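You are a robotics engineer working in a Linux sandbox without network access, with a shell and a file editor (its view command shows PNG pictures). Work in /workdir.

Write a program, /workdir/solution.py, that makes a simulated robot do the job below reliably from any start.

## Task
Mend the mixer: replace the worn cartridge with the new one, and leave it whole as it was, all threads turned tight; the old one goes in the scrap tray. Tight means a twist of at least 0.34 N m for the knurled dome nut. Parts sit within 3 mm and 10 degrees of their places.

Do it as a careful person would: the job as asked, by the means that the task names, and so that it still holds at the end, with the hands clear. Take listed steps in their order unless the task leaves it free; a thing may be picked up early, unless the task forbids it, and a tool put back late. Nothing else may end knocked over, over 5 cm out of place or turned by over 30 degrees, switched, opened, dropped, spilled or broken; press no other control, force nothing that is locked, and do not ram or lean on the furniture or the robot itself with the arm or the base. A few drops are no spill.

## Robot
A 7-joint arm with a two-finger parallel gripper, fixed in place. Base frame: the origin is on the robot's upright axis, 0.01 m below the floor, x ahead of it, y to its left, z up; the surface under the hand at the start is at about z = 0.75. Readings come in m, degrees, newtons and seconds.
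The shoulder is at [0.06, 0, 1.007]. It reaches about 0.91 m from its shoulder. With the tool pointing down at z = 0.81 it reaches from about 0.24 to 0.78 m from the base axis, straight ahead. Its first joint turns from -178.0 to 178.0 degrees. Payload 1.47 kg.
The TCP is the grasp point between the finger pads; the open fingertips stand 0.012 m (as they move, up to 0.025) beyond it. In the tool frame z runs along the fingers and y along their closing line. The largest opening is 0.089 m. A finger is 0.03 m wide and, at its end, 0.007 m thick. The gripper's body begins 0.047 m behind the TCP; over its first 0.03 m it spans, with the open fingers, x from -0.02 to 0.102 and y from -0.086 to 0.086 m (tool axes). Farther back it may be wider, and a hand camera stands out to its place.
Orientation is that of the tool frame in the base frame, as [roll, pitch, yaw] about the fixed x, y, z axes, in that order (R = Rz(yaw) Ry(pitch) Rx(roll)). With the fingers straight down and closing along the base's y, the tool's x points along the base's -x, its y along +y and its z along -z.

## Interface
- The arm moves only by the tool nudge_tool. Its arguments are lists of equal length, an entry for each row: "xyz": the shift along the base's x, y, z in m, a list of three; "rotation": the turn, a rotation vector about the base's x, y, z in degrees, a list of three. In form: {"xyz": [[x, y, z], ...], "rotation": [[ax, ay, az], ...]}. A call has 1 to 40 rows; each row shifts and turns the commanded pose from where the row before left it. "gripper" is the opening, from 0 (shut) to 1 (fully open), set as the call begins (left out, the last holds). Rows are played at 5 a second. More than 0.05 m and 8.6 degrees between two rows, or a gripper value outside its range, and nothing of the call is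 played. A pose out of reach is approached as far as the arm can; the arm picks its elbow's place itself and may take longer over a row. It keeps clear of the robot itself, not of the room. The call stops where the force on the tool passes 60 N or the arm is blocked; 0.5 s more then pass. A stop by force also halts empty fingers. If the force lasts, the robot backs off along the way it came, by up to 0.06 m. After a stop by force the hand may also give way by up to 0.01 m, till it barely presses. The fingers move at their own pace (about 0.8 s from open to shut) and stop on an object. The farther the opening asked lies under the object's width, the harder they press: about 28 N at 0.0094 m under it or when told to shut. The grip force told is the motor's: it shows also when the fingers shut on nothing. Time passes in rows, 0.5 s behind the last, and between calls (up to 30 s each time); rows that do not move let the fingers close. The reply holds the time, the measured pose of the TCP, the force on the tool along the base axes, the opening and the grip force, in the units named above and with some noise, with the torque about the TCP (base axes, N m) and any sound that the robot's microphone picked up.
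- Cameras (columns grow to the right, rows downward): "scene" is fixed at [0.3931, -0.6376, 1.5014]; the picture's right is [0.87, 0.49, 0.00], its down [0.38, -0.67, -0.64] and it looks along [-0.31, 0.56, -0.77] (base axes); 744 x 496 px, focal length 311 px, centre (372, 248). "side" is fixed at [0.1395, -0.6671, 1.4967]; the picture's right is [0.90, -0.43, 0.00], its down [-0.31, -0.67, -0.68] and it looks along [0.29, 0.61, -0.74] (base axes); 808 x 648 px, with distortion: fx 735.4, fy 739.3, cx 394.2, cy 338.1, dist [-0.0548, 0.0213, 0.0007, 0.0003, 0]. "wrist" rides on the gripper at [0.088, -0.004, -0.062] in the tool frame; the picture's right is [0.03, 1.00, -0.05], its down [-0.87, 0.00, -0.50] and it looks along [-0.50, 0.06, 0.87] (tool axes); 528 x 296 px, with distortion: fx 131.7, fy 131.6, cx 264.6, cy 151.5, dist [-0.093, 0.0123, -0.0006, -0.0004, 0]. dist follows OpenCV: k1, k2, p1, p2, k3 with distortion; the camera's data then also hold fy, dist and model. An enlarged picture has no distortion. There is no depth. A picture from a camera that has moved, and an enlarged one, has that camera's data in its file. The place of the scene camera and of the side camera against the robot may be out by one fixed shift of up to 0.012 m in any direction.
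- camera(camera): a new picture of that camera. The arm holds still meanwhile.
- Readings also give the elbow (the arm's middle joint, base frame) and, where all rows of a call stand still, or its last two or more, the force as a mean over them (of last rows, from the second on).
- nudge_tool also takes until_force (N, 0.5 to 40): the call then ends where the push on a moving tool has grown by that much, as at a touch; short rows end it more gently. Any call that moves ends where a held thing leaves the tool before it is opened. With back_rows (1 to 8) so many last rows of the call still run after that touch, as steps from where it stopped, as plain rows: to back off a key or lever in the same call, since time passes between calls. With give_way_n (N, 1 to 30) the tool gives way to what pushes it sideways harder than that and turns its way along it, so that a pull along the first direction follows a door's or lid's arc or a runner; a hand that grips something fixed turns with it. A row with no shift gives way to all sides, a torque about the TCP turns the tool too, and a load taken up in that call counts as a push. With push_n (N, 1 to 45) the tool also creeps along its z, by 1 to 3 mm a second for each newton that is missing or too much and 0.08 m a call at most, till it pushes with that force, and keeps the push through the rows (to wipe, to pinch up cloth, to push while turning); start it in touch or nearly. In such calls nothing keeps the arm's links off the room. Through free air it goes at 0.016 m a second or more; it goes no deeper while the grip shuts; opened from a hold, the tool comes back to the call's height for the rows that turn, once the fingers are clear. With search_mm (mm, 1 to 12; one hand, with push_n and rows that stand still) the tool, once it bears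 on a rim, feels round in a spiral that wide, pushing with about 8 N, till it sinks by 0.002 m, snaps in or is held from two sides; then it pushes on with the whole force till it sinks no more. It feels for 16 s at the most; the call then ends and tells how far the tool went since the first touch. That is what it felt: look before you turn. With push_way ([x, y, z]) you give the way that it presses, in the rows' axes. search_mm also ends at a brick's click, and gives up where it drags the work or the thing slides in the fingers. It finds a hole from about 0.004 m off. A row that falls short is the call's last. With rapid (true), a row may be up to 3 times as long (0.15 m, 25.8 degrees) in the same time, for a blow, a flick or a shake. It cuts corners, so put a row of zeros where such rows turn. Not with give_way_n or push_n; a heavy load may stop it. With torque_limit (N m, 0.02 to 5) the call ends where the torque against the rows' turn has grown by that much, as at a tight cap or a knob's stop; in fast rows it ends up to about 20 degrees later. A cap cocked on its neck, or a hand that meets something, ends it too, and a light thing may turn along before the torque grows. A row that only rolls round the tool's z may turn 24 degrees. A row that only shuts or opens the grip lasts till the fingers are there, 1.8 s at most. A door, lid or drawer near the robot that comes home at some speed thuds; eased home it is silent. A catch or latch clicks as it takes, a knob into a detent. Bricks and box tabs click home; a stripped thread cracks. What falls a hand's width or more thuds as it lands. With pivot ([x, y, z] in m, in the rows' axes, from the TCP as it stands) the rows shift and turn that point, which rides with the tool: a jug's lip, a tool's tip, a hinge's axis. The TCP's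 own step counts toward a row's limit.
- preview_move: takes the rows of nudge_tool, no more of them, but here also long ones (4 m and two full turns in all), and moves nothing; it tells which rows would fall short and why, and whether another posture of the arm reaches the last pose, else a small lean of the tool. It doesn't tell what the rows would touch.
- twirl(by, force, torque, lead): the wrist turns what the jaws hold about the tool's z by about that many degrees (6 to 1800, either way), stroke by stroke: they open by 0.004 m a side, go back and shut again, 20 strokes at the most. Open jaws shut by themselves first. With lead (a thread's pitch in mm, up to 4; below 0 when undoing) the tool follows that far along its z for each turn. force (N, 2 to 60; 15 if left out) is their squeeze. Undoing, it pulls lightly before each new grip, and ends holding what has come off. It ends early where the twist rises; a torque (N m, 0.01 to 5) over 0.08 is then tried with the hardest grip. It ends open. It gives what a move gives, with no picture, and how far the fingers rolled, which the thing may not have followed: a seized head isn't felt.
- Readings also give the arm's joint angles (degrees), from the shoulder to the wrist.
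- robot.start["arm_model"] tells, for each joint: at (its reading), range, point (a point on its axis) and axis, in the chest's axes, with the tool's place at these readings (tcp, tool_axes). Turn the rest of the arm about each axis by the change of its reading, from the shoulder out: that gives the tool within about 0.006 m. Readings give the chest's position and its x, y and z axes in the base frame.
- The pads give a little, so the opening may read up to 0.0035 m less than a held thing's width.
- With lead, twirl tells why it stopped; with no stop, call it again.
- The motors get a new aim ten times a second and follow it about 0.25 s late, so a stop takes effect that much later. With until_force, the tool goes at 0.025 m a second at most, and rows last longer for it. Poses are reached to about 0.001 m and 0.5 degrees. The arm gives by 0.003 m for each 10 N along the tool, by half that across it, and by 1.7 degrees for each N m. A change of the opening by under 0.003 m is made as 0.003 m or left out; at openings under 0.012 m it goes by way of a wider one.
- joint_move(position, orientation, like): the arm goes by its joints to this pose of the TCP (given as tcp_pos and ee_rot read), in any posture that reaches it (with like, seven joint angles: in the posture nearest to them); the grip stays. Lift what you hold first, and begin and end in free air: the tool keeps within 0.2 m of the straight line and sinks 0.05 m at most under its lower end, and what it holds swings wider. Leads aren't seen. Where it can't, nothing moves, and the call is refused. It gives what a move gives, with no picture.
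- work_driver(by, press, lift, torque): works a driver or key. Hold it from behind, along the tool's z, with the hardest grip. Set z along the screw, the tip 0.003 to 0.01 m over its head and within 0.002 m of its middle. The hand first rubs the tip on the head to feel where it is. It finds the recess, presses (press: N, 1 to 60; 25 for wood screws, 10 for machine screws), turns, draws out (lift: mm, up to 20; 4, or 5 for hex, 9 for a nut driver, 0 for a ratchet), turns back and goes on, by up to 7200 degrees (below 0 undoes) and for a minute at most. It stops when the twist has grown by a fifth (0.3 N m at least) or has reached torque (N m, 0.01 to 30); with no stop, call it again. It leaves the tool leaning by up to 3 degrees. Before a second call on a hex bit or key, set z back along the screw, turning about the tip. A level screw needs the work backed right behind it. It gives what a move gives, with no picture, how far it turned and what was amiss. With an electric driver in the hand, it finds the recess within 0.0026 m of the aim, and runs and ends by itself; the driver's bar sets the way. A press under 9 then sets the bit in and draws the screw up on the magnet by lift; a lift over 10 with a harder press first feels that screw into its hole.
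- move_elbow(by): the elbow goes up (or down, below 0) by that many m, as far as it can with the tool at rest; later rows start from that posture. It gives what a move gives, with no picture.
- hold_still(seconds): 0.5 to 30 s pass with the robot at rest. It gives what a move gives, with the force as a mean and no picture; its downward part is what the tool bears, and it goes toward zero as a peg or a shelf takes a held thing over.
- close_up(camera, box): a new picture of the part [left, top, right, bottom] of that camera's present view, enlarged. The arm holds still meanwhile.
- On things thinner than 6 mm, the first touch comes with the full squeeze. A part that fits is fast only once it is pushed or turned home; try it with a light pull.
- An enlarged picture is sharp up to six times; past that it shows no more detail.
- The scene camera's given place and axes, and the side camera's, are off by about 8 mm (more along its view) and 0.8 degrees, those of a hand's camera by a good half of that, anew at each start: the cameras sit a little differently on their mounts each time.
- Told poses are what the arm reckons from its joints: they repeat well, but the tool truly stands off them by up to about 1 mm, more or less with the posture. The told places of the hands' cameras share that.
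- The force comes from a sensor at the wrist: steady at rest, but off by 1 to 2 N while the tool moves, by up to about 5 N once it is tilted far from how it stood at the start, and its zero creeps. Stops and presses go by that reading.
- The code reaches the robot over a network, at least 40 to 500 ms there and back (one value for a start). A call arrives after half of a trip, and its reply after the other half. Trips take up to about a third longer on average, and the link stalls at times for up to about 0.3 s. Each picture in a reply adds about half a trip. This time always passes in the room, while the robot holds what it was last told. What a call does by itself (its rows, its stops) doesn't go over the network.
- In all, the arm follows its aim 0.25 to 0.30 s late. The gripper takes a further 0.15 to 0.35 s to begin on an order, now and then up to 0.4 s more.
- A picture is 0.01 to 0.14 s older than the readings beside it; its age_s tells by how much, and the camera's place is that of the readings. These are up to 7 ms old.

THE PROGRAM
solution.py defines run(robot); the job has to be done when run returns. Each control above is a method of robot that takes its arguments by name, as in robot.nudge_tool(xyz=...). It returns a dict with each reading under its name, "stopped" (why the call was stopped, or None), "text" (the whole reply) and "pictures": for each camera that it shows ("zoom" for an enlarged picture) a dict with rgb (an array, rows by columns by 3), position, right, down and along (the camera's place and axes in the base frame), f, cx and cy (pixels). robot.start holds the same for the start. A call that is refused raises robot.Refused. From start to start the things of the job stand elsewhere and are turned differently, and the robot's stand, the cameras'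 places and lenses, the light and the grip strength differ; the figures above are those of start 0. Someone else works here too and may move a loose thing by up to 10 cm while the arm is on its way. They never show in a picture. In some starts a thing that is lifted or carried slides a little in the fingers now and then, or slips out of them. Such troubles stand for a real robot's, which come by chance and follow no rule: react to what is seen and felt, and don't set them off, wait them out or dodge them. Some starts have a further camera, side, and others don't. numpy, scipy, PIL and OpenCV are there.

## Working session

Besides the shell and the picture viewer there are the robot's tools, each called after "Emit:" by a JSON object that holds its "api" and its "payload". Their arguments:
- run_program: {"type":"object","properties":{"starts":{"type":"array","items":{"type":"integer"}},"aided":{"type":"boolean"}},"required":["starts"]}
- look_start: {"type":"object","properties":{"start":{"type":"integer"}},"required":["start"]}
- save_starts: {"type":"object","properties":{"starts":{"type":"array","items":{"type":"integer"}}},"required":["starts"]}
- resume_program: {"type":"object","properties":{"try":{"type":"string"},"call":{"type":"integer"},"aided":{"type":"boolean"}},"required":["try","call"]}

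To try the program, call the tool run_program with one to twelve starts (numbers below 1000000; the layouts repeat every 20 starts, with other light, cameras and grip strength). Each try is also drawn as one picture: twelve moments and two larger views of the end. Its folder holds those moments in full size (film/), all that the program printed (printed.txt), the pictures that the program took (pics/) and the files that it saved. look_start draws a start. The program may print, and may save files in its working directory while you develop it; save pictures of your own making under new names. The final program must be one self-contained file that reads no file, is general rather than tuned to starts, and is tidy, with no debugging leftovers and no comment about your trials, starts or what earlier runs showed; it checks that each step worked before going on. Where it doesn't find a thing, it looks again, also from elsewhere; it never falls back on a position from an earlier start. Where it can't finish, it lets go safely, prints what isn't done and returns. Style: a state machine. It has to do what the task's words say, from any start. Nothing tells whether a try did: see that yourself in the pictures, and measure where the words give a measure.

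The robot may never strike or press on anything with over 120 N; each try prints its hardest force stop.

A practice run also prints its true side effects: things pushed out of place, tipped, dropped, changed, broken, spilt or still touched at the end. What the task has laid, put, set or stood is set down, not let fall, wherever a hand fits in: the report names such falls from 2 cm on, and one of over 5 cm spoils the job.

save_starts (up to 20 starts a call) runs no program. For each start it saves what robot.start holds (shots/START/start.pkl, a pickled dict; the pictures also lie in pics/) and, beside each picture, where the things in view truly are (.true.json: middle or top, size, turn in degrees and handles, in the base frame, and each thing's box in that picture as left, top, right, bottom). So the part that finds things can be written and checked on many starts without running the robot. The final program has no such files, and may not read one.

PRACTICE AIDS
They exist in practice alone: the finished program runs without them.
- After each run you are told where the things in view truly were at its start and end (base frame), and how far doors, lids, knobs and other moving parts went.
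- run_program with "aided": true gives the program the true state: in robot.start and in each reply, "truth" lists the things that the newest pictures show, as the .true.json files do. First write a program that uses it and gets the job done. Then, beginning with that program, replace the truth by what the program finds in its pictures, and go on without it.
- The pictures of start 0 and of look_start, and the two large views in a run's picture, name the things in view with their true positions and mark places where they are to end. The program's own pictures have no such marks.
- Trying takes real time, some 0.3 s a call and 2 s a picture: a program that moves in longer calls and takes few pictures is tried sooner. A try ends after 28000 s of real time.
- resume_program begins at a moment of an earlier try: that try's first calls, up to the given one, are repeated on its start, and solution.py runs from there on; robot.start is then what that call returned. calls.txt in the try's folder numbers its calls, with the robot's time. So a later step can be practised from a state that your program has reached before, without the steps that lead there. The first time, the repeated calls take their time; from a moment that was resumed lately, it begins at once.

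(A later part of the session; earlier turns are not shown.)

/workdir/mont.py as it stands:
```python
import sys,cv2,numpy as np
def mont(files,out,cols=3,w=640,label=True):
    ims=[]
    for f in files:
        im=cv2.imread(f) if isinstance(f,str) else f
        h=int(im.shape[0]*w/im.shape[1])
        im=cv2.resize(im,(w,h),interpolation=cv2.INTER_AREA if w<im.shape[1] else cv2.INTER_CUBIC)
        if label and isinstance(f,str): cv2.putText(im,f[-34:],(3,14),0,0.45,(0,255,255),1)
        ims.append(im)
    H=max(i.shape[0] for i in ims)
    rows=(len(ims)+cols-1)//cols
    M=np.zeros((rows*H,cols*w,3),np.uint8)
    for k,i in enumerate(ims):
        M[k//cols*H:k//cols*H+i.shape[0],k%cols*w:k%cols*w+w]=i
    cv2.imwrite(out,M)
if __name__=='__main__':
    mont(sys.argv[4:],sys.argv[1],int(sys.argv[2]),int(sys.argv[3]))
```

View /workdir/v/a.png

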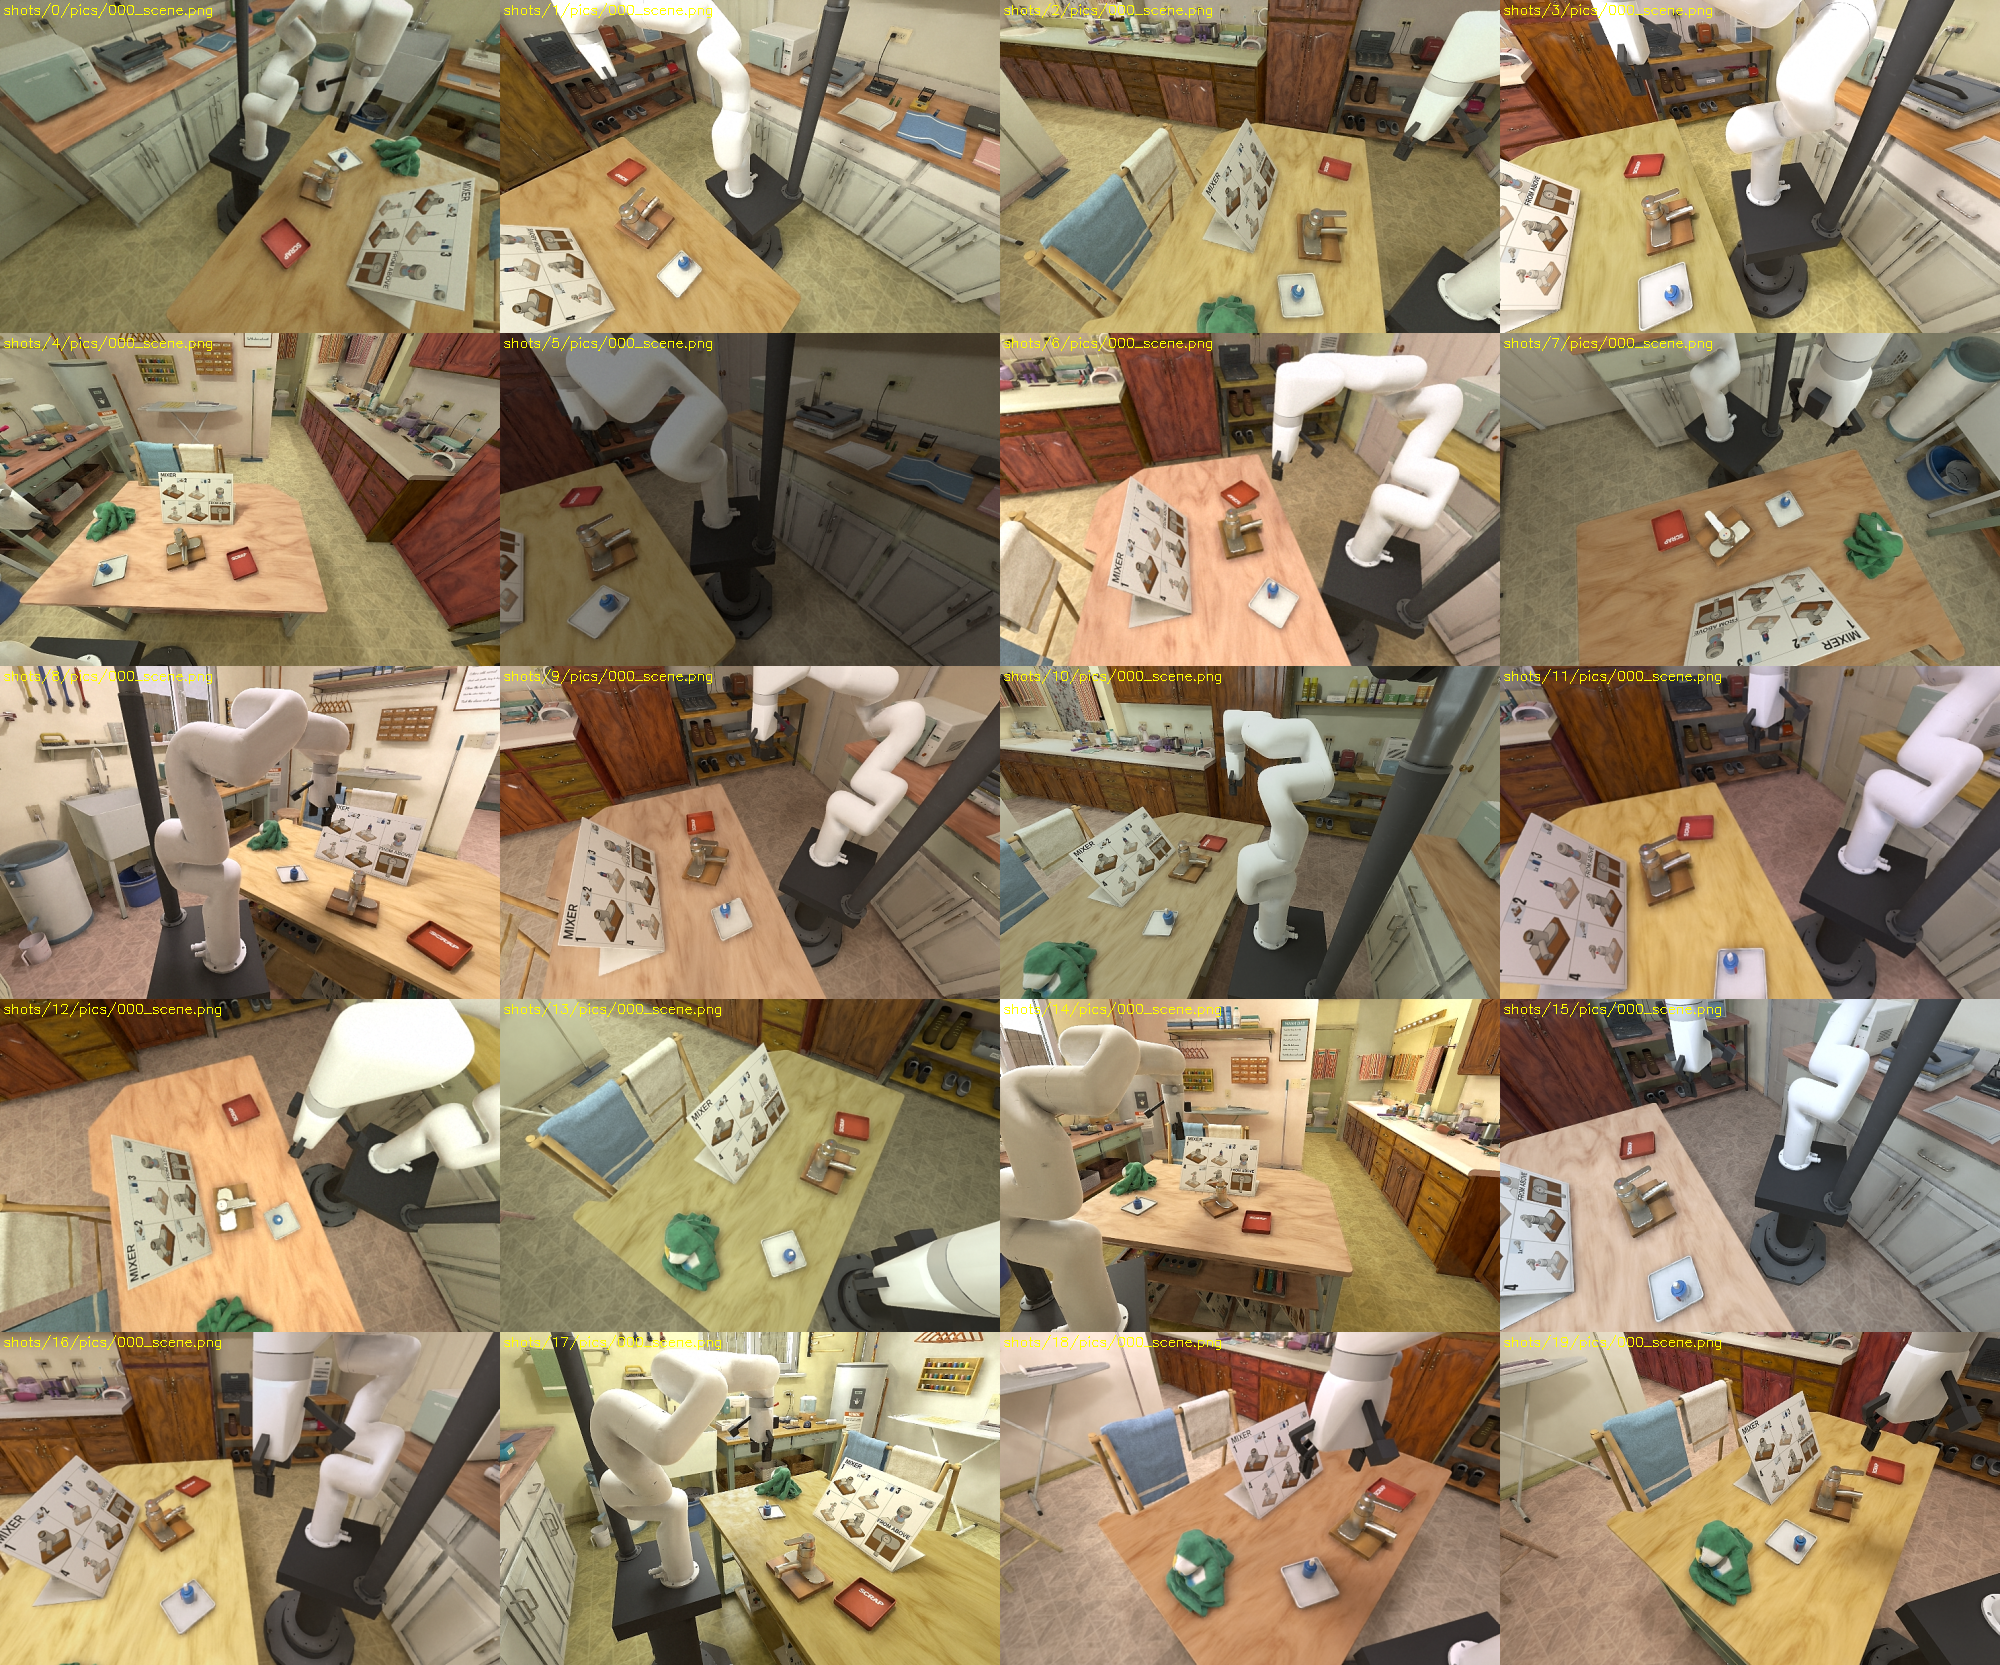

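View /workdir/v/b.png

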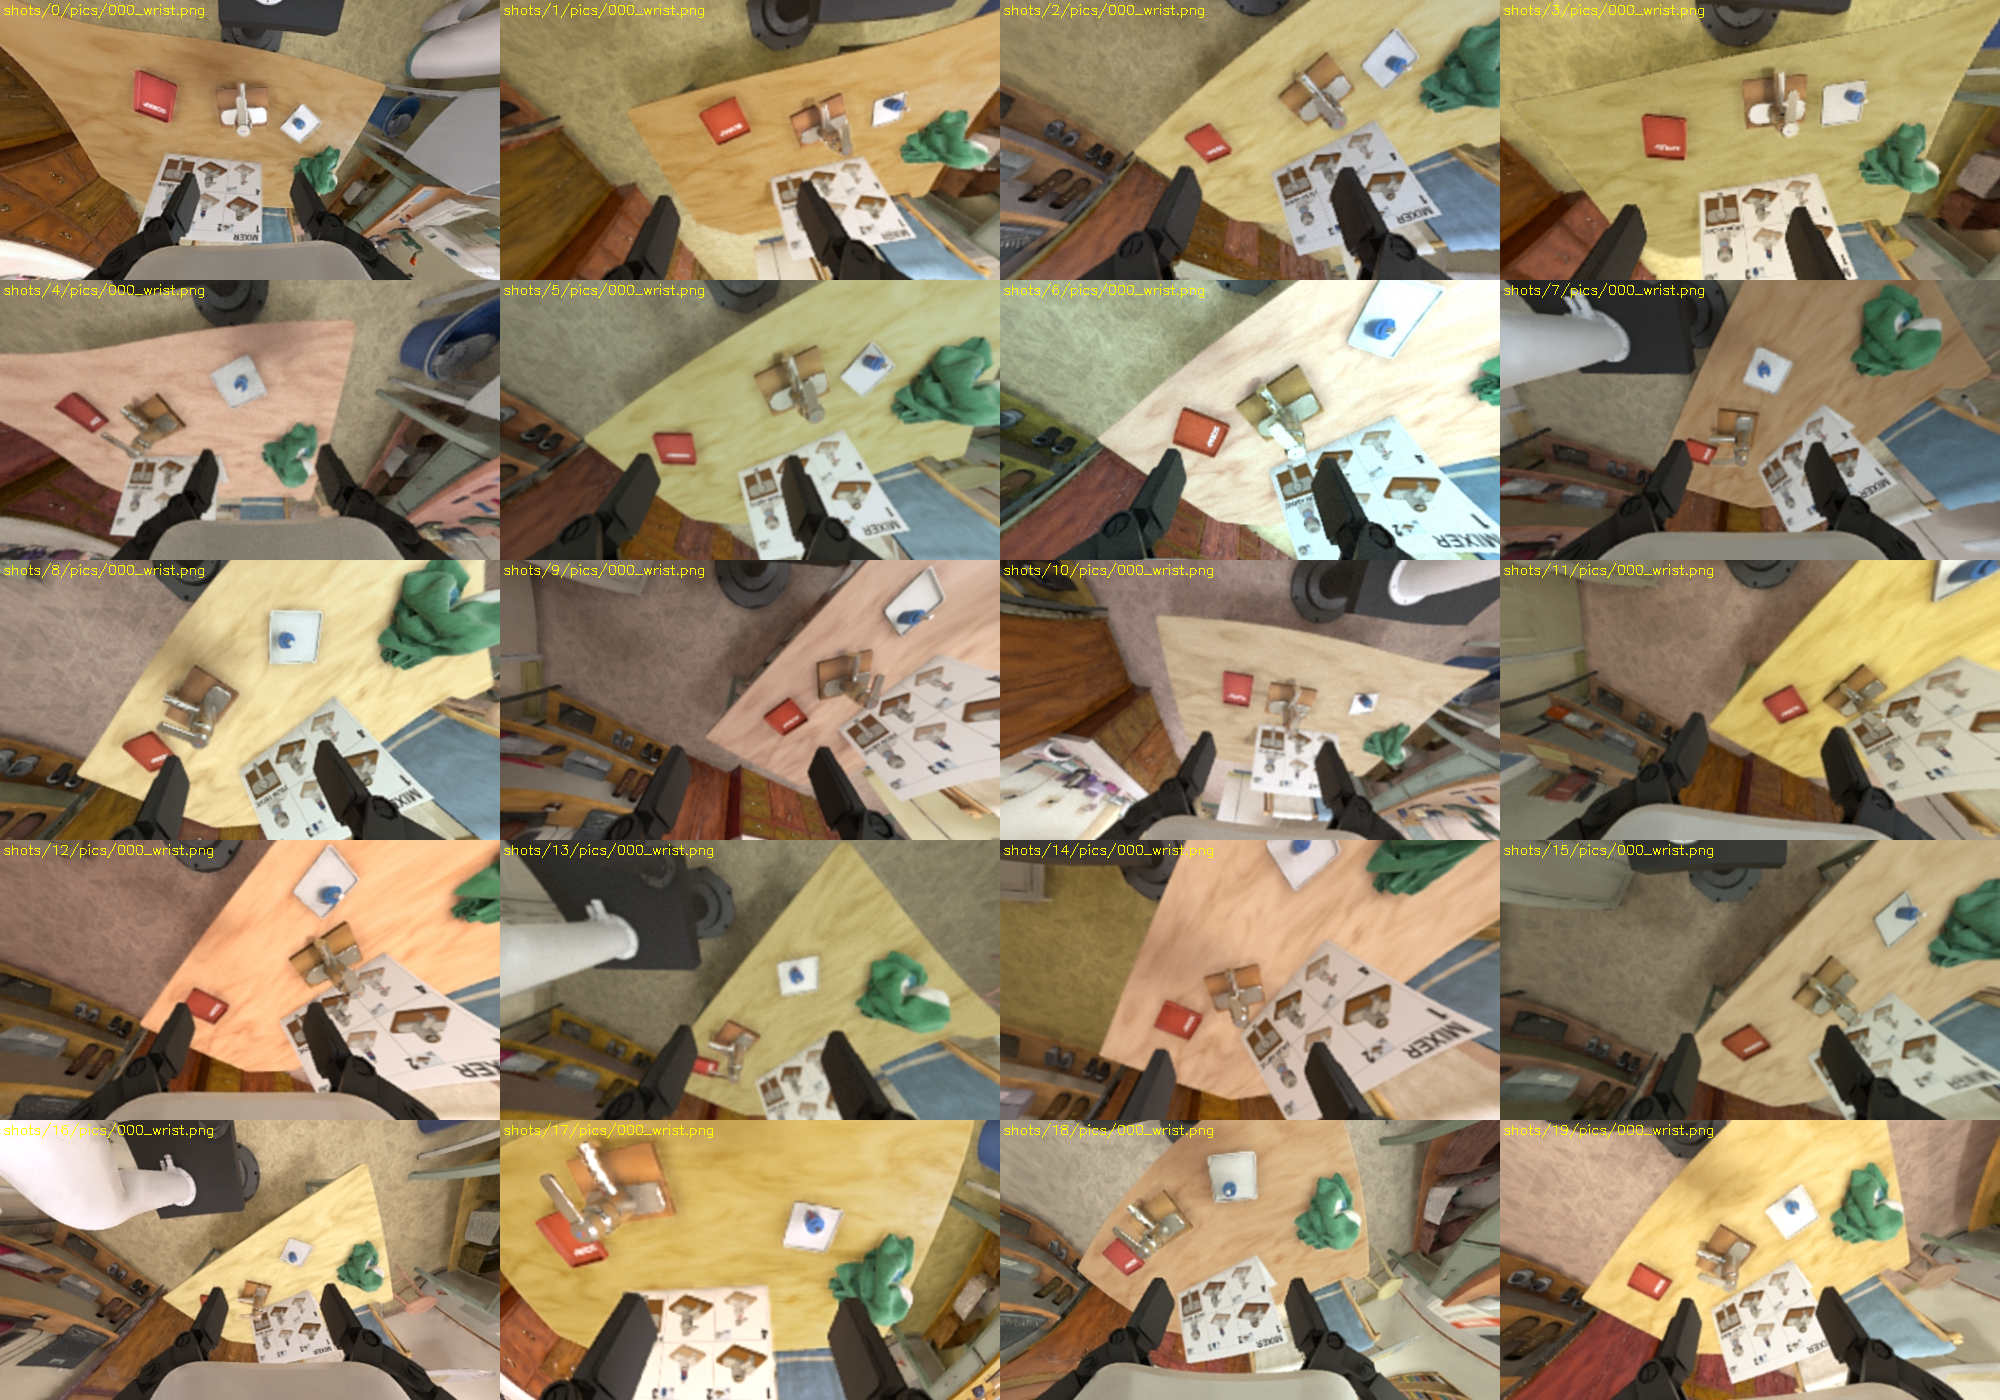

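```bash
cd /workdir; cat > solution.py <<'E'
import numpy as np, cv2, pickle
from scipy.spatial.transform import Rotation as Rot
def run(robot):
    s=robot.start
    print(s.get('truth'))
    def show(r):
        print(r['text']); print({k:{a:(b.shape if a=='rgb' else b) for a,b in v.items()} for k,v in r['pictures'].items()}); print([k for k in r])
    show(robot.close_up(camera='side',box=[500,85,808,480]))
    show(robot.close_up(camera='side',box=[305,240,465,410]))
    show(robot.close_up(camera='side',box=[320,195,390,265]))
    show(robot.close_up(camera='wrist',box=[220,80,300,150]))
    show(robot.close_up(camera='wrist',box=[130,150,290,265]))
    r=robot.nudge_tool(xyz=[[0.01,0,-0.04]]*4,rotation=[[0,0,0]]*4)
    show(r)
    show(robot.close_up(camera='wrist',box=[176,60,352,230]))
    show(robot.close_up(camera='wrist',box=[0,0,528,296]))
    r=robot.nudge_tool(xyz=[[0.005,0.048,0]]*4+[[0,0,-0.03]]*3,rotation=[[0,0,0]]*7)
    show(r)
    show(robot.close_up(camera='wrist',box=[220,110,310,200]))
    show(robot.camera(camera='wrist'))
    show(robot.hold_still(seconds=1))
    show(robot.preview_move(xyz=[[0.5,0,0]],rotation=[[0,0,0]]))
E
```

```text
(no output)
```

Emit:
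{"api": "run_program", "payload": {"starts": [0], "aided": true}}

```text
start 0: the program ran to its end; ended at 6 s after 13 calls; force stops 0; side effects: none; picture: runs/002_start0/film.png
truly, at the start (base frame, m): mixer body middle [0.395, -0.061, 0.795], turned -86.0 degrees; new cartridge middle [0.449, 0.137, 0.787], turned 7.0 degrees; knurled dome nut middle [0.427, -0.059, 0.849], turned -109.0 degrees; mixer lever middle [0.395, -0.061, 0.884], turned -86.0 degrees; fct scrap top [0.37, -0.351, 0.754], turned -113.0 degrees; white spares tray middle [0.46, 0.155, 0.756], turned -126.0 degrees; mixer leaflet middle [0.711, -0.19, 0.878], turned -97.0 degrees
truly, at the end (base frame, m): mixer body middle [0.395, -0.061, 0.795], turned -86.0 degrees; new cartridge middle [0.449, 0.137, 0.787], turned 7.0 degrees; knurled dome nut middle [0.427, -0.059, 0.849], turned -109.0 degrees; mixer lever middle [0.395, -0.061, 0.884], turned -86.0 degrees; fct scrap top [0.37, -0.351, 0.754], turned -113.0 degrees; white spares tray middle [0.46, 0.155, 0.756], turned -126.0 degrees; green t-shirt middle [0.666, 0.28, 0.785], its own corners (two of the hem, then the upper outer ends) [[0.587, 0.295, 0.753], [0.665, 0.303, 0.751], [0.671, 0.18, 0.751], [0.616, 0.359, 0.752]], the middle of its top edge [0.752, 0.216, 0.751], 17% lying open; mixer leaflet middle [0.711, -0.19, 0.878], turned -97.0 degrees
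ay([ 0.4958,  0.0573, -0.8665]), 'f': 113.1, 'cx': 263.7, 'cy': 151.7, 'age_s': 0.053, 'rgb': (296, 528, 3)}}
['stopped', 'text', '0.86 times; it has an f, cx and cy of its own', 'truth', 'pictures']
t: 4.0
tcp_pos: [0.4481, 0.136, 0.8593]
ee_rot: [179.9, -0.2, -180.0]
contact_force: [-0.4, -0.2, -0.1]
wrist_torque: [0.04, -0.06, -0.01]
finger_gap: 0.0888
grip_force: 0.1
joint angles: [-78.4, -78.2, 77.9, 131.5, 73.2, 91.2, 148.7]
elbow: [0.053, 0.2891, 1.078]
joints allow a turn about the tool's z of: [30.0, -360.0]
chest position: [0.0, 0.0001, 1.007]
chest axes: [[1.0, 0.0, 0.0], [0.0, 1.0, 0.0], [0.0, 0.0, 1.0]]
{}
['stopped', 'text', 't', 'tcp_pos', 'ee_rot', 'contact_force', 'wrist_torque', 'finger_gap', 'grip_force', 'joint angles', 'elbow', "joints allow a turn about the tool's z of", 'chest position', 'chest axes', 'truth', 'pictures']
3.22 times; it has an f, cx and cy of its own
{'zoom': {'position': array([0.3609, 0.1306, 0.9209]), 'right': array([-0.0289,  0.9984,  0.0489]), 'down': array([8.685e-01, 7.000e-04, 4.958e-01]), 'along': array([ 0.495 ,  0.0568, -0.8671]), 'f': 423.5, 'cx': 262.5, 'cy': 136.1, 'age_s': 0.029, 'rgb': (296, 528, 3)}}
['stopped', 'text', '3.22 times; it has an f, cx and cy of its own', 'truth', 'pictures']
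taken
{'wrist': {'position': array([0.3609, 0.1307, 0.9209]), 'right': array([-0.0291,  0.9984,  0.0489]), 'down': array([0.8684, 0.0009, 0.496 ]), 'along': array([ 0.4951,  0.0568, -0.867 ]), 'f': 131.7, 'cx': 264.6, 'cy': 151.5, 'fy': 131.6, 'dist': array([-0.093 ,  0.0123, -0.0006, -0.0004,  0.    ]), 'model': 'radial', 'age_s': 0.052, 'rgb': (296, 528, 3)}}
['stopped', 'text', 'taken', 'truth', 'pictures']
t: 5.8
tcp_pos: [0.4479, 0.136, 0.8593]
ee_rot: [179.9, -0.1, -180.0]
contact_force: [-0.2, 0.0, -0.2]
mean force: [-0.2, -0.04, -0.26]
wrist_torque: [0.01, -0.02, 0.0]
finger_gap: 0.0888
grip_force: 0.0
joint angles: [-78.3, -78.2, 77.9, 131.5, 73.2, 91.2, 148.7]
elbow: [0.053, 0.2891, 1.078]
chest position: [0.0, 0.0001, 1.007]
chest axes: [[1.0, 0.0, 0.0], [0.0, 1.0, 0.0], [0.0, 0.0, 1.0]]
{}
['stopped', 'text', 't', 'tcp_pos', 'ee_rot', 'contact_force', 'mean force', 'wrist_torque', 'finger_gap', 'grip_force', 'joint angles', 'elbow', 'chest position', 'chest axes', 'truth', 'pictures']
would fall short: row 1 (row 1: joint 7 at its end (1 is at the shoulder); short by 0.189 m and 0.0 degrees; no clear posture reaches the last pose from here)
{}
['stopped', 'text', 'would fall short', 'truth', 'pictures']
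```

```bash
cd /workdir; ls -R runs/002_start0; cat runs/002_start0/calls.txt; head -c 5000 runs/002_start0/printed.txt; python3 mont.py v/a.png 2 808 runs/002_start0/pics/*zoom*.png
```

```text
runs/002_start0:
calls.txt
film
film.png
pics
printed.txt
solution.py

runs/002_start0/film:
00_0s.png
01_0s.png
02_0s.png
03_6s.png
04_6s.png
05_6s.png
06_6s.png
07_6s.png
08_6s.png
09_6s.png
10_6s.png
11_6s.png

runs/002_start0/pics:
000_scene.json
000_scene.png
000_side.json
000_side.png
000_wrist.json
000_wrist.png
001_zoom.json
001_zoom.png
002_zoom.json
002_zoom.png
003_zoom.json
003_zoom.png
004_zoom.json
004_zoom.png
005_zoom.json
005_zoom.png
007_zoom.json
007_zoom.png
008_zoom.json
008_zoom.png
010_zoom.json
010_zoom.png
011_wrist.json
011_wrist.png
1 0.1 s close_up
2 0.2 s close_up
3 0.3 s close_up
4 0.4 s close_up
5 0.5 s close_up
6 1.9 s nudge_tool
7 1.9 s close_up
8 2.0 s close_up
9 4.0 s nudge_tool
10 4.1 s close_up
11 4.2 s camera
12 5.8 s hold_still
13 5.8 s preview_move
[{'name': 'mixer body', 'centre': [0.395, -0.061, 0.795], 'size': [0.165, 0.151, 0.09], 'yaw': -86.0, 'tilt': 0, 'foot_top_z': [0.75, 0.84]}, {'name': 'new cartridge', 'centre': [0.449, 0.137, 0.787], 'size': [0.034, 0.036, 0.066], 'yaw': 7.0, 'tilt': 0, 'foot_top_z': [0.754, 0.82]}, {'name': 'knurled dome nut', 'centre': [0.427, -0.059, 0.849], 'size': [0.051, 0.051, 0.031], 'yaw': -109.0, 'tilt': 0, 'foot_top_z': [0.834, 0.865]}, {'name': 'mixer lever', 'centre': [0.395, -0.061, 0.884], 'size': [0.041, 0.104, 0.035], 'yaw': -86.0, 'tilt': 0, 'foot_top_z': [0.866, 0.901]}, {'name': 'fct scrap', 'top': [0.37, -0.351, 0.754], 'size': [0.118, 0.13], 'yaw': -113.0}, {'name': 'white spares tray', 'centre': [0.46, 0.155, 0.756], 'size': [0.117, 0.117, 0.013], 'yaw': -126.0, 'tilt': 0, 'foot_top_z':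 [0.75, 0.762]}, {'name': 'mixer leaflet', 'centre': [0.711, -0.19, 0.878], 'size': [0.406, 0.186, 0.257], 'yaw': -97.0, 'tilt': 0, 'foot_top_z': [0.75, 1.006]}]
1.62 times; it has an f, cx and cy of its own
{'zoom': {'position': array([ 0.1395, -0.6671,  1.4967]), 'right': array([ 0.9049, -0.4257,  0.    ]), 'down': array([-0.3138, -0.667 , -0.6758]), 'along': array([ 0.2877,  0.6115, -0.7371]), 'f': 1189.0, 'cx': 106.5, 'cy': 415.8, 'age_s': 0.102, 'rgb': (648, 808, 3)}}
['stopped', 'text', '1.62 times; it has an f, cx and cy of its own', 'truth', 'pictures']
3.82 times; it has an f, cx and cy of its own
{'zoom': {'position': array([ 0.1395, -0.6671,  1.4967]), 'right': array([ 0.9049, -0.4257,  0.    ]), 'down': array([-0.3138, -0.667 , -0.6758]), 'along': array([ 0.2877,  0.6115, -0.7371]), 'f': 2811.8, 'cx': 439.3, 'cy': 373.8, 'age_s': 0.059, 'rgb': (648, 808, 3)}}
['stopped', 'text', '3.82 times; it has an f, cx and cy of its own', 'truth', 'pictures']
9.24 times; it has an f, cx and cy of its own
{'zoom': {'position': array([ 0.1395, -0.6671,  1.4967]), 'right': array([ 0.9049, -0.4257,  0.    ]), 'down': array([-0.3138, -0.667 , -0.6758]), 'along': array([ 0.2877,  0.6115, -0.7371]), 'f': 6798.1, 'cx': 767.5, 'cy': 1320.0, 'age_s': 0.092, 'rgb': (648, 808, 3)}}
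['stopped', 'text', '9.24 times; it has an f, cx and cy of its own', 'truth', 'pictures']
4.07 times; it has an f, cx and cy of its own
{'zoom': {'position': array([ 0.3008, -0.0612,  1.171 ]), 'right': array([-0.0279,  0.9984,  0.0487]), 'down': array([ 8.674e-01, -1.000e-04,  4.977e-01]), 'along': array([ 0.4969,  0.0561, -0.8661]), 'f': 535.7, 'cx': 283.4, 'cy': 302.0, 'age_s': 0.032, 'rgb': (296, 528, 3)}}
['stopped', 'text', '4.07 times; it has an f, cx and cy of its own', 'truth', 'pictures']
2.17 times; it has an f, cx and cy of its own
{'zoom': {'position': array([ 0.3009, -0.0612,  1.171 ]), 'right': array([-0.0279,  0.9984,  0.0488]), 'down': array([ 0.8674, -0.    ,  0.4977]), 'along': array([ 0.4969,  0.0562, -0.8661]), 'f': 285.8, 'cx': 406.9, 'cy': 3.4, 'age_s': 0.045, 'rgb': (296, 528, 3)}}
['stopped', 'text', '2.17 times; it has an f, cx and cy of its own', 'truth', 'pictures']
t: 1.9
tcp_pos: [0.4278, -0.0563, 0.949]
ee_rot: [179.8, -0.2, -180.0]
contact_force: [0.5, -0.2, 0.3]
wrist_torque: [0.03, 0.07, 0.0]
finger_gap: 0.0888
grip_force: 0.0
joint angles: [-96.7, -65.2, 64.5, 132.6, 55.0, 90.5, 125.0]
elbow: [0.1371, 0.249, 1.1499]
joints allow a turn about the tool's z of: [60.0, -340.0]
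chest position: [0.0, 0.0001, 1.007]
chest axes: [[1.0, 0.0, 0.0], [0.0, 1.0, 0.0], [0.0, 0.0, 1.0]]
{}
['stopped', 'text', 't', 'tcp_pos', 'ee_rot', 'contact_force', 'wrist_torque', 'finger_gap', 'grip_force', 'joint angles', 'elbow', "joints allow a turn about the tool's z of", 'chest position', 'chest axes', 'truth', 'pictures']
1.60 times; it has an f, cx and cy of its own
{'zoom': {'position': array([ 0.3407, -0.0616,  1.011 ]), 'right': array([-0.0288,  0.9983,  0.0502]), 'down': array([8.684e-01, 2.000e-04, 4.958e-01]), 'along': array([ 0.4951,  0.0578, -0.8669]), 'f': 210.2, 'cx': 264.9, 'cy': 159.9, 'age_s': 0.03, 'rgb': (296, 528, 3)}}
['stopped', 'text', '1.60 times; it has an f, cx and cy of its own', 'truth', 'pictures']
0.86 times; it has an f, cx and cy of its own
{'zoom': {'position': array([ 0.3406, -0.0617,  1.0111]), 'right': array([-0.0285,  0.9984,  0.0498]), 'down': array([8.680e-01, 1.000e-04, 4.966e-01]), 'along': array([ 0.4958,  0.0573, -0.8665]), 'f': 113.1, 'cx': 263.7, 'cy': 151.7, 'age_s': 0.053, 'rgb': (296, 528, 3)}}
['stopped', 'text', '0.86 times; it has an f, cx and cy of its own', 'truth', 'pictures']
t: 4.0
tcp_pos: [0.4481, 0.136, 0.8593]
ee_rot: [179.9, -0.2, -180.0]
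contact_force: [-0.4, -0.2, -0.1]
wrist_torque: [0.04, -0.06, -0.01]
finger_gap: 0.0888
grip_force: 0.1
joint angles: [-78.4, -78.2, 77.9, 131.5, 73.2, 91.2, 148.7]
elbow: [0.053, 0.2891, 1.078]
joints allow a turn about the tool's z of: [30.0, -360.0]
chest position: [0.0, 0.0001, 1.007]
chest axes: [[1.0, 0.0, 0.0], [0.0, 1.0, 0.0], [0.0, 0.0, 1.0]]
{}
['stopped', 'text', 't', 'tcp_pos', 'ee_rot', 'contact_force', 'wrist_torque', 'finger_gap', 'gr
```

View /workdir/v/a.png

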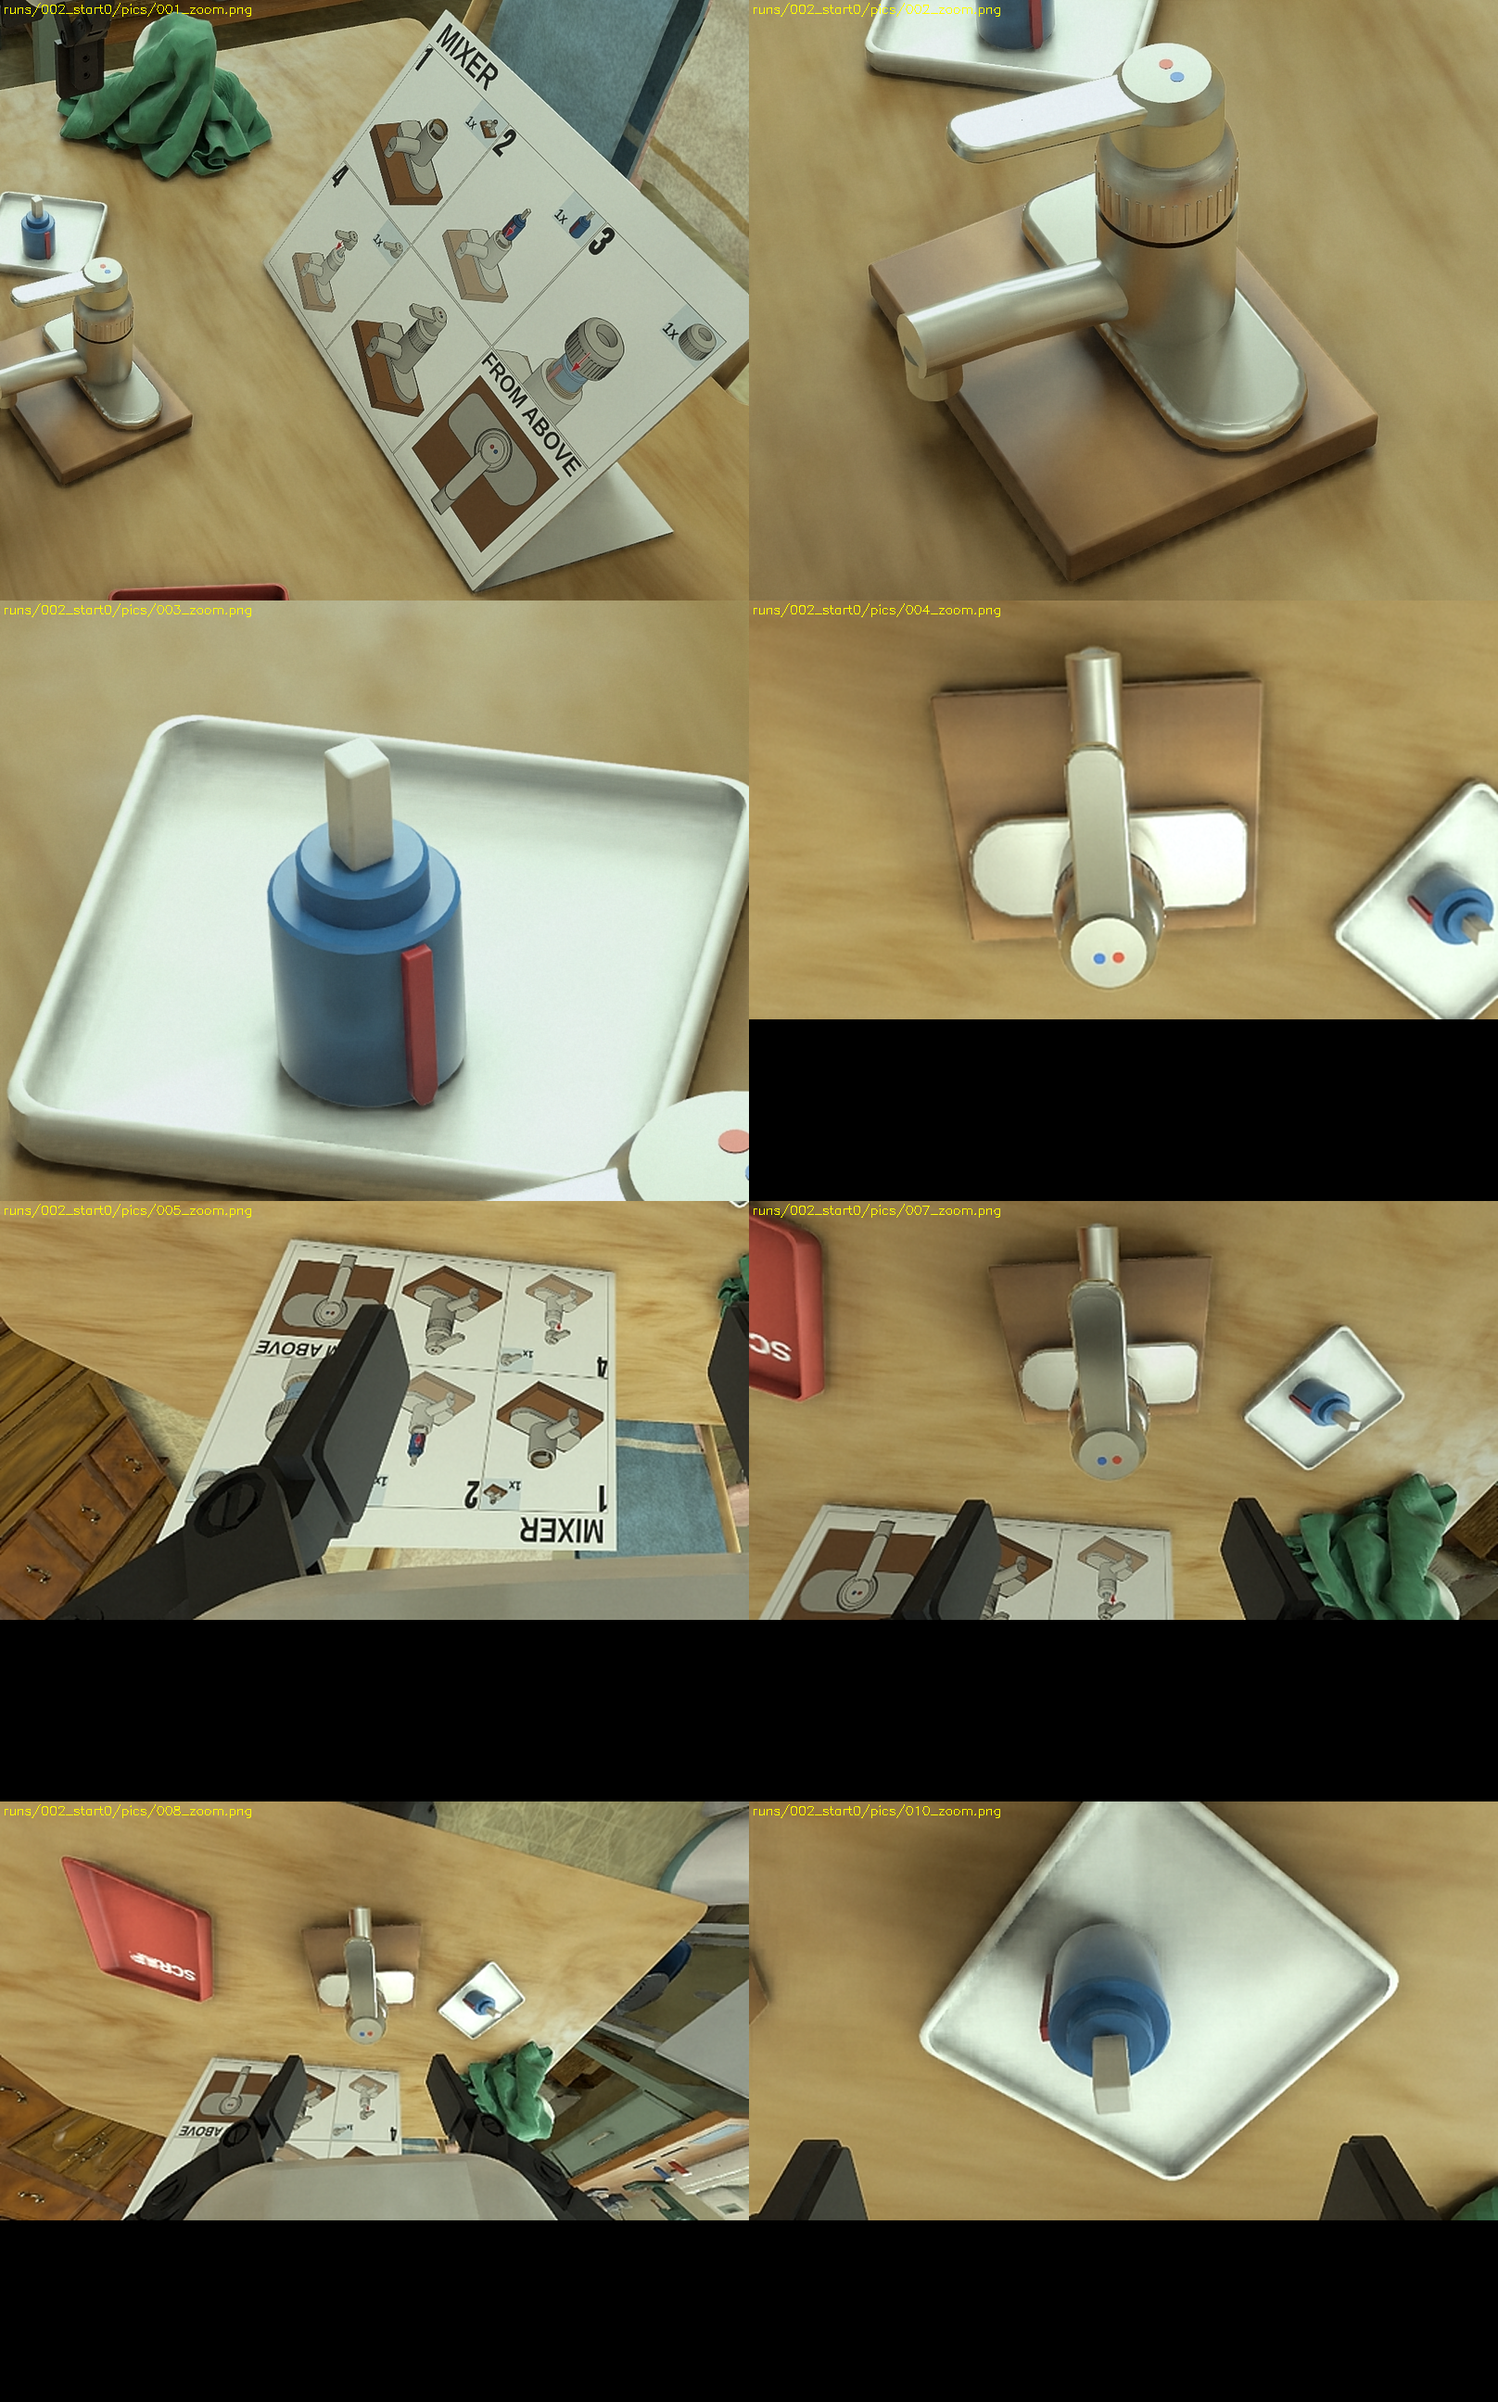

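```bash
cd /workdir; mkdir -p dev; cat > dev/xlib.py <<'E'
import numpy as np, cv2, pickle, math
from scipy.spatial.transform import Rotation as Rot
def down(yaw,tilt=0.0,roll=0.0):
    """tool x horizontal at heading yaw; tilt about tool y"""
    R=Rot.from_euler('z',yaw,degrees=True).as_matrix()@np.diag([1.,-1,-1])
    return R@Rot.from_euler('yx',[tilt,roll],degrees=True).as_matrix()
class X:
    def __init__(s,robot):
        s.r=robot; s.last=robot.start; s.n=0; s.wc=None
        if 'tcp_pos' not in s.last: s.call('hold_still',seconds=0.5)
    def call(s,name,**k):
        r=getattr(s.r,name)(**k); s.n+=1
        if 'tcp_pos' in r: s.last=r
        kk={a:b for a,b in k.items() if a not in('xyz','rotation')}
        if name not in('close_up','camera'):
            print(s.n,name,kk,' | '.join(l for l in r['text'].split('\n') if not l.startswith(('chest','elbow'))).replace('contact_force','F').replace('wrist_torque','T').replace('joint angles','q'))
        return r
    @property
    def p(s): return np.array(s.last['tcp_pos'])
    @property
    def R(s): return Rot.from_euler('xyz',s.last['ee_rot'],degrees=True).as_matrix()
    def rel(s,d=(0,0,0),rv=(0,0,0),step=0.04,rstep=8,still=0,**k):
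        d=np.array(d,float);rv=np.array(rv,float)
        n=max(1,math.ceil(np.linalg.norm(d)/step),math.ceil(np.linalg.norm(rv)/rstep))
        rows=[(d/n,rv/n)]*n+[(d*0,rv*0)]*still
        while rows:
            a,rows=rows[:40],rows[40:]
            r=s.call('nudge_tool',xyz=[x.tolist() for x,_ in a],rotation=[x.tolist() for _,x in a],**k)
            if r['stopped']: break
        return r
    def go(s,p,R=None,**k):
        rv=np.zeros(3) if R is None else Rot.from_matrix(R@s.R.T).as_rotvec(degrees=True)
        return s.rel(np.array(p)-s.p,rv,**k)
    def grip(s,w,n=3): return s.rel(still=n,gripper=float(np.clip(w/0.0888,0,1)))
    def jm(s,p,R):
        az=math.degrees(math.atan2(p[1],p[0]-0.06)); yaw=math.degrees(math.atan2(R[1,0],R[0,0]))
        return s.call('joint_move',position=list(map(float,p)),orientation=Rot.from_matrix(R).as_euler('xyz',degrees=True).tolist(),like=[az,0,0,100,0,80,(az-yaw+180)%360-180])
    def zoom(s,P,rad,cam='wrist'):
        c=s.call('camera',camera=cam)['pictures'][cam]
        d=np.array(P)-c['position']; q=np.array([d@c['right'],d@c['down'],d@c['along']])
        x=q[:2]/q[2]; r2=x@x; k=c.get('dist',[0,0]); x=x*(1+k[0]*r2+k[1]*r2*r2)
        u,v=c['f']*x+[c['cx'],c['cy']]; h=c['f']*rad/q[2]; H,W=c['rgb'].shape[:2]
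        box=[max(0,u-h),max(0,v-h),min(W,u+h),min(H,v+h)]
        r=s.call('close_up',camera=cam,box=[int(round(b)) for b in box]); print(s.n,'zoom',cam,np.round(box))
        return r
    def truth(s,show=True):
        T={}
        for cam in('wrist','side','scene'):
            try: r=s.call('camera',camera=cam)
            except s.r.Refused: continue
            for t in r['truth']: T[t['name']]=t
        if show:
            for n,t in T.items():
                if any(w in n for w in('cart','nut','lever','body')): print('   ',t)
        return T
E
cat > dev/e1.py <<'E'
def run(robot):
    x=X(robot); T={t['name']:t for t in robot.start['truth']}
    c=np.array(T['knurled dome nut']['centre']); yaw=T['mixer body']['yaw']+90; z0=T['mixer body']['foot_top_z'][0]
    lz=T['mixer lever']['foot_top_z'][0]
    R=down(yaw)
    x.jm([c[0],c[1],1.0],R)
    x.go([c[0],c[1],lz+0.06],R,gripper=0.75)
    x.zoom([c[0],c[1],lz+0.02],0.04)
    x.go([c[0],c[1],lz+0.022],R,step=0.015)
    x.zoom([c[0],c[1],lz+0.01],0.04)
    x.grip(0.0)
    x.zoom([c[0],c[1],lz+0.01],0.04)
    x.zoom([c[0],c[1],lz+0.01],0.06,'side')
    for i in range(14): x.rel([0,0,0.002],still=2)
    x.rel([0,0,0.04])
    x.zoom([c[0],c[1],lz+0.03],0.07,'side')
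    x.zoom([c[0],c[1],lz],0.04)
    x.truth()
    x.rel([0,-0.16,0])
    x.rel([0,0,-0.16],still=2)
    x.rel([0,0,-0.04],until_force=3)
    x.zoom(x.p,0.07,'side')
    x.truth()
    x.grip(0.065)
    x.rel([0,0,0.06])
    x.zoom(x.p-[0,0,0.06],0.07,'side')
    x.truth()
E
cat dev/xlib.py dev/e1.py > solution.py
```

```text
(no output)
```

Emit:
{"api": "run_program", "payload": {"starts": [0], "aided": true}}

```text
start 0: the program ran to its end; ended at 38 s after 49 calls; force stops 0; side effects: none; picture: runs/003_start0/film.png
truly, at the start (base frame, m): mixer body middle [0.395, -0.061, 0.795], turned -86.0 degrees; new cartridge middle [0.449, 0.137, 0.787], turned 7.0 degrees; knurled dome nut middle [0.427, -0.059, 0.849], turned -109.0 degrees; mixer lever middle [0.395, -0.061, 0.884], turned -86.0 degrees; fct scrap top [0.37, -0.351, 0.754], turned -113.0 degrees; white spares tray middle [0.46, 0.155, 0.756], turned -126.0 degrees; mixer leaflet middle [0.711, -0.19, 0.878], turned -97.0 degrees
truly, at the end (base frame, m): mixer body middle [0.395, -0.061, 0.795], turned -86.0 degrees; new cartridge middle [0.449, 0.137, 0.787], turned 7.0 degrees; knurled dome nut middle [0.427, -0.059, 0.849], turned -109.0 degrees; mixer lever middle [0.398, -0.22, 0.767], turned -86.0 degrees; worn cartridge middle [0.426, -0.059, 0.85], turned -86.0 degrees; fct scrap top [0.37, -0.351, 0.754], turned -113.0 degrees; scrap tray middle [0.37, -0.351, 0.761], turned -113.0 degrees; mixer leaflet middle [0.711, -0.19, 0.878], turned -97.0 degrees; white spares tray middle [0.46, 0.155, 0.756], turned -126.0 degrees
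01] | finger_gap: 0.0405 | grip_force: 27.3 | q: [-17.3, 13.2, -13.1, 137.8, 6.3, 29.6, -39.5] | joints allow a turn about the tool's z of: [250.0, -180.0] | stopped in row 1: the force on the tool changed by as much as was asked; the commanded pose now lies on the row's line, as far along as the tool got
39 zoom side [394. 362. 509. 478.]
    {'name': 'mixer body', 'centre': [0.395, -0.061, 0.795], 'size': [0.165, 0.151, 0.09], 'yaw': -86.0, 'tilt': 0, 'foot_top_z': [0.75, 0.84]}
    {'name': 'knurled dome nut', 'centre': [0.427, -0.059, 0.849], 'size': [0.051, 0.051, 0.031], 'yaw': -109.0, 'tilt': 0, 'foot_top_z': [0.834, 0.865]}
    {'name': 'mixer lever', 'centre': [0.396, -0.221, 0.771], 'size': [0.041, 0.104, 0.035], 'yaw': -86.0, 'tilt': 0, 'foot_top_z': [0.753, 0.788]}
    {'name': 'worn cartridge', 'centre': [0.426, -0.059, 0.85], 'size': [0.034, 0.036, 0.066], 'yaw': -86.0, 'tilt': 0, 'foot_top_z': [0.817, 0.883]}
    {'name': 'new cartridge', 'centre': [0.449, 0.137, 0.787], 'size': [0.034, 0.036, 0.066], 'yaw': 7.0, 'tilt': 0, 'foot_top_z': [0.754, 0.82]}
43 nudge_tool {'gripper': 0.7319819819819819} t: 36.7 | tcp_pos: [0.4271, -0.2184, 0.7736] | ee_rot: [-179.8, 0.0, 4.0] | F: [-0.1, 0.1, 0.2] | mean force: [-0.19, 0.12, 0.27] | T: [-0.01, -0.02, 0.0] | finger_gap: 0.0651 | grip_force: 0.1 | q: [-17.2, 13.2, -13.1, 137.8, 6.3, 29.6, -39.5] | joints allow a turn about the tool's z of: [250.0, -180.0]
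44 nudge_tool {} t: 37.7 | tcp_pos: [0.4265, -0.2186, 0.834] | ee_rot: [-179.9, -0.1, 4.1] | F: [-0.2, -0.1, -0.4] | T: [0.01, -0.02, 0.0] | finger_gap: 0.0651 | grip_force: 0.0 | q: [-16.3, 4.2, -14.5, 136.5, 1.8, 39.5, -36.3] | joints allow a turn about the tool's z of: [210.0, -140.0]
46 zoom side [393. 362. 509. 478.]
    {'name': 'mixer body', 'centre': [0.395, -0.061, 0.795], 'size': [0.165, 0.151, 0.09], 'yaw': -86.0, 'tilt': 0, 'foot_top_z': [0.75, 0.84]}
    {'name': 'new cartridge', 'centre': [0.449, 0.137, 0.787], 'size': [0.034, 0.036, 0.066], 'yaw': 7.0, 'tilt': 0, 'foot_top_z': [0.754, 0.82]}
    {'name': 'knurled dome nut', 'centre': [0.427, -0.059, 0.849], 'size': [0.051, 0.051, 0.031], 'yaw': -109.0, 'tilt': 0, 'foot_top_z': [0.834, 0.865]}
    {'name': 'mixer lever', 'centre': [0.398, -0.22, 0.767], 'size': [0.041, 0.104, 0.035], 'yaw': -86.0, 'tilt': 0, 'foot_top_z': [0.75, 0.784]}
    {'name': 'worn cartridge', 'centre': [0.426, -0.059, 0.85], 'size': [0.034, 0.036, 0.066], 'yaw': -86.0, 'tilt': 0, 'foot_top_z': [0.817, 0.883]}
```

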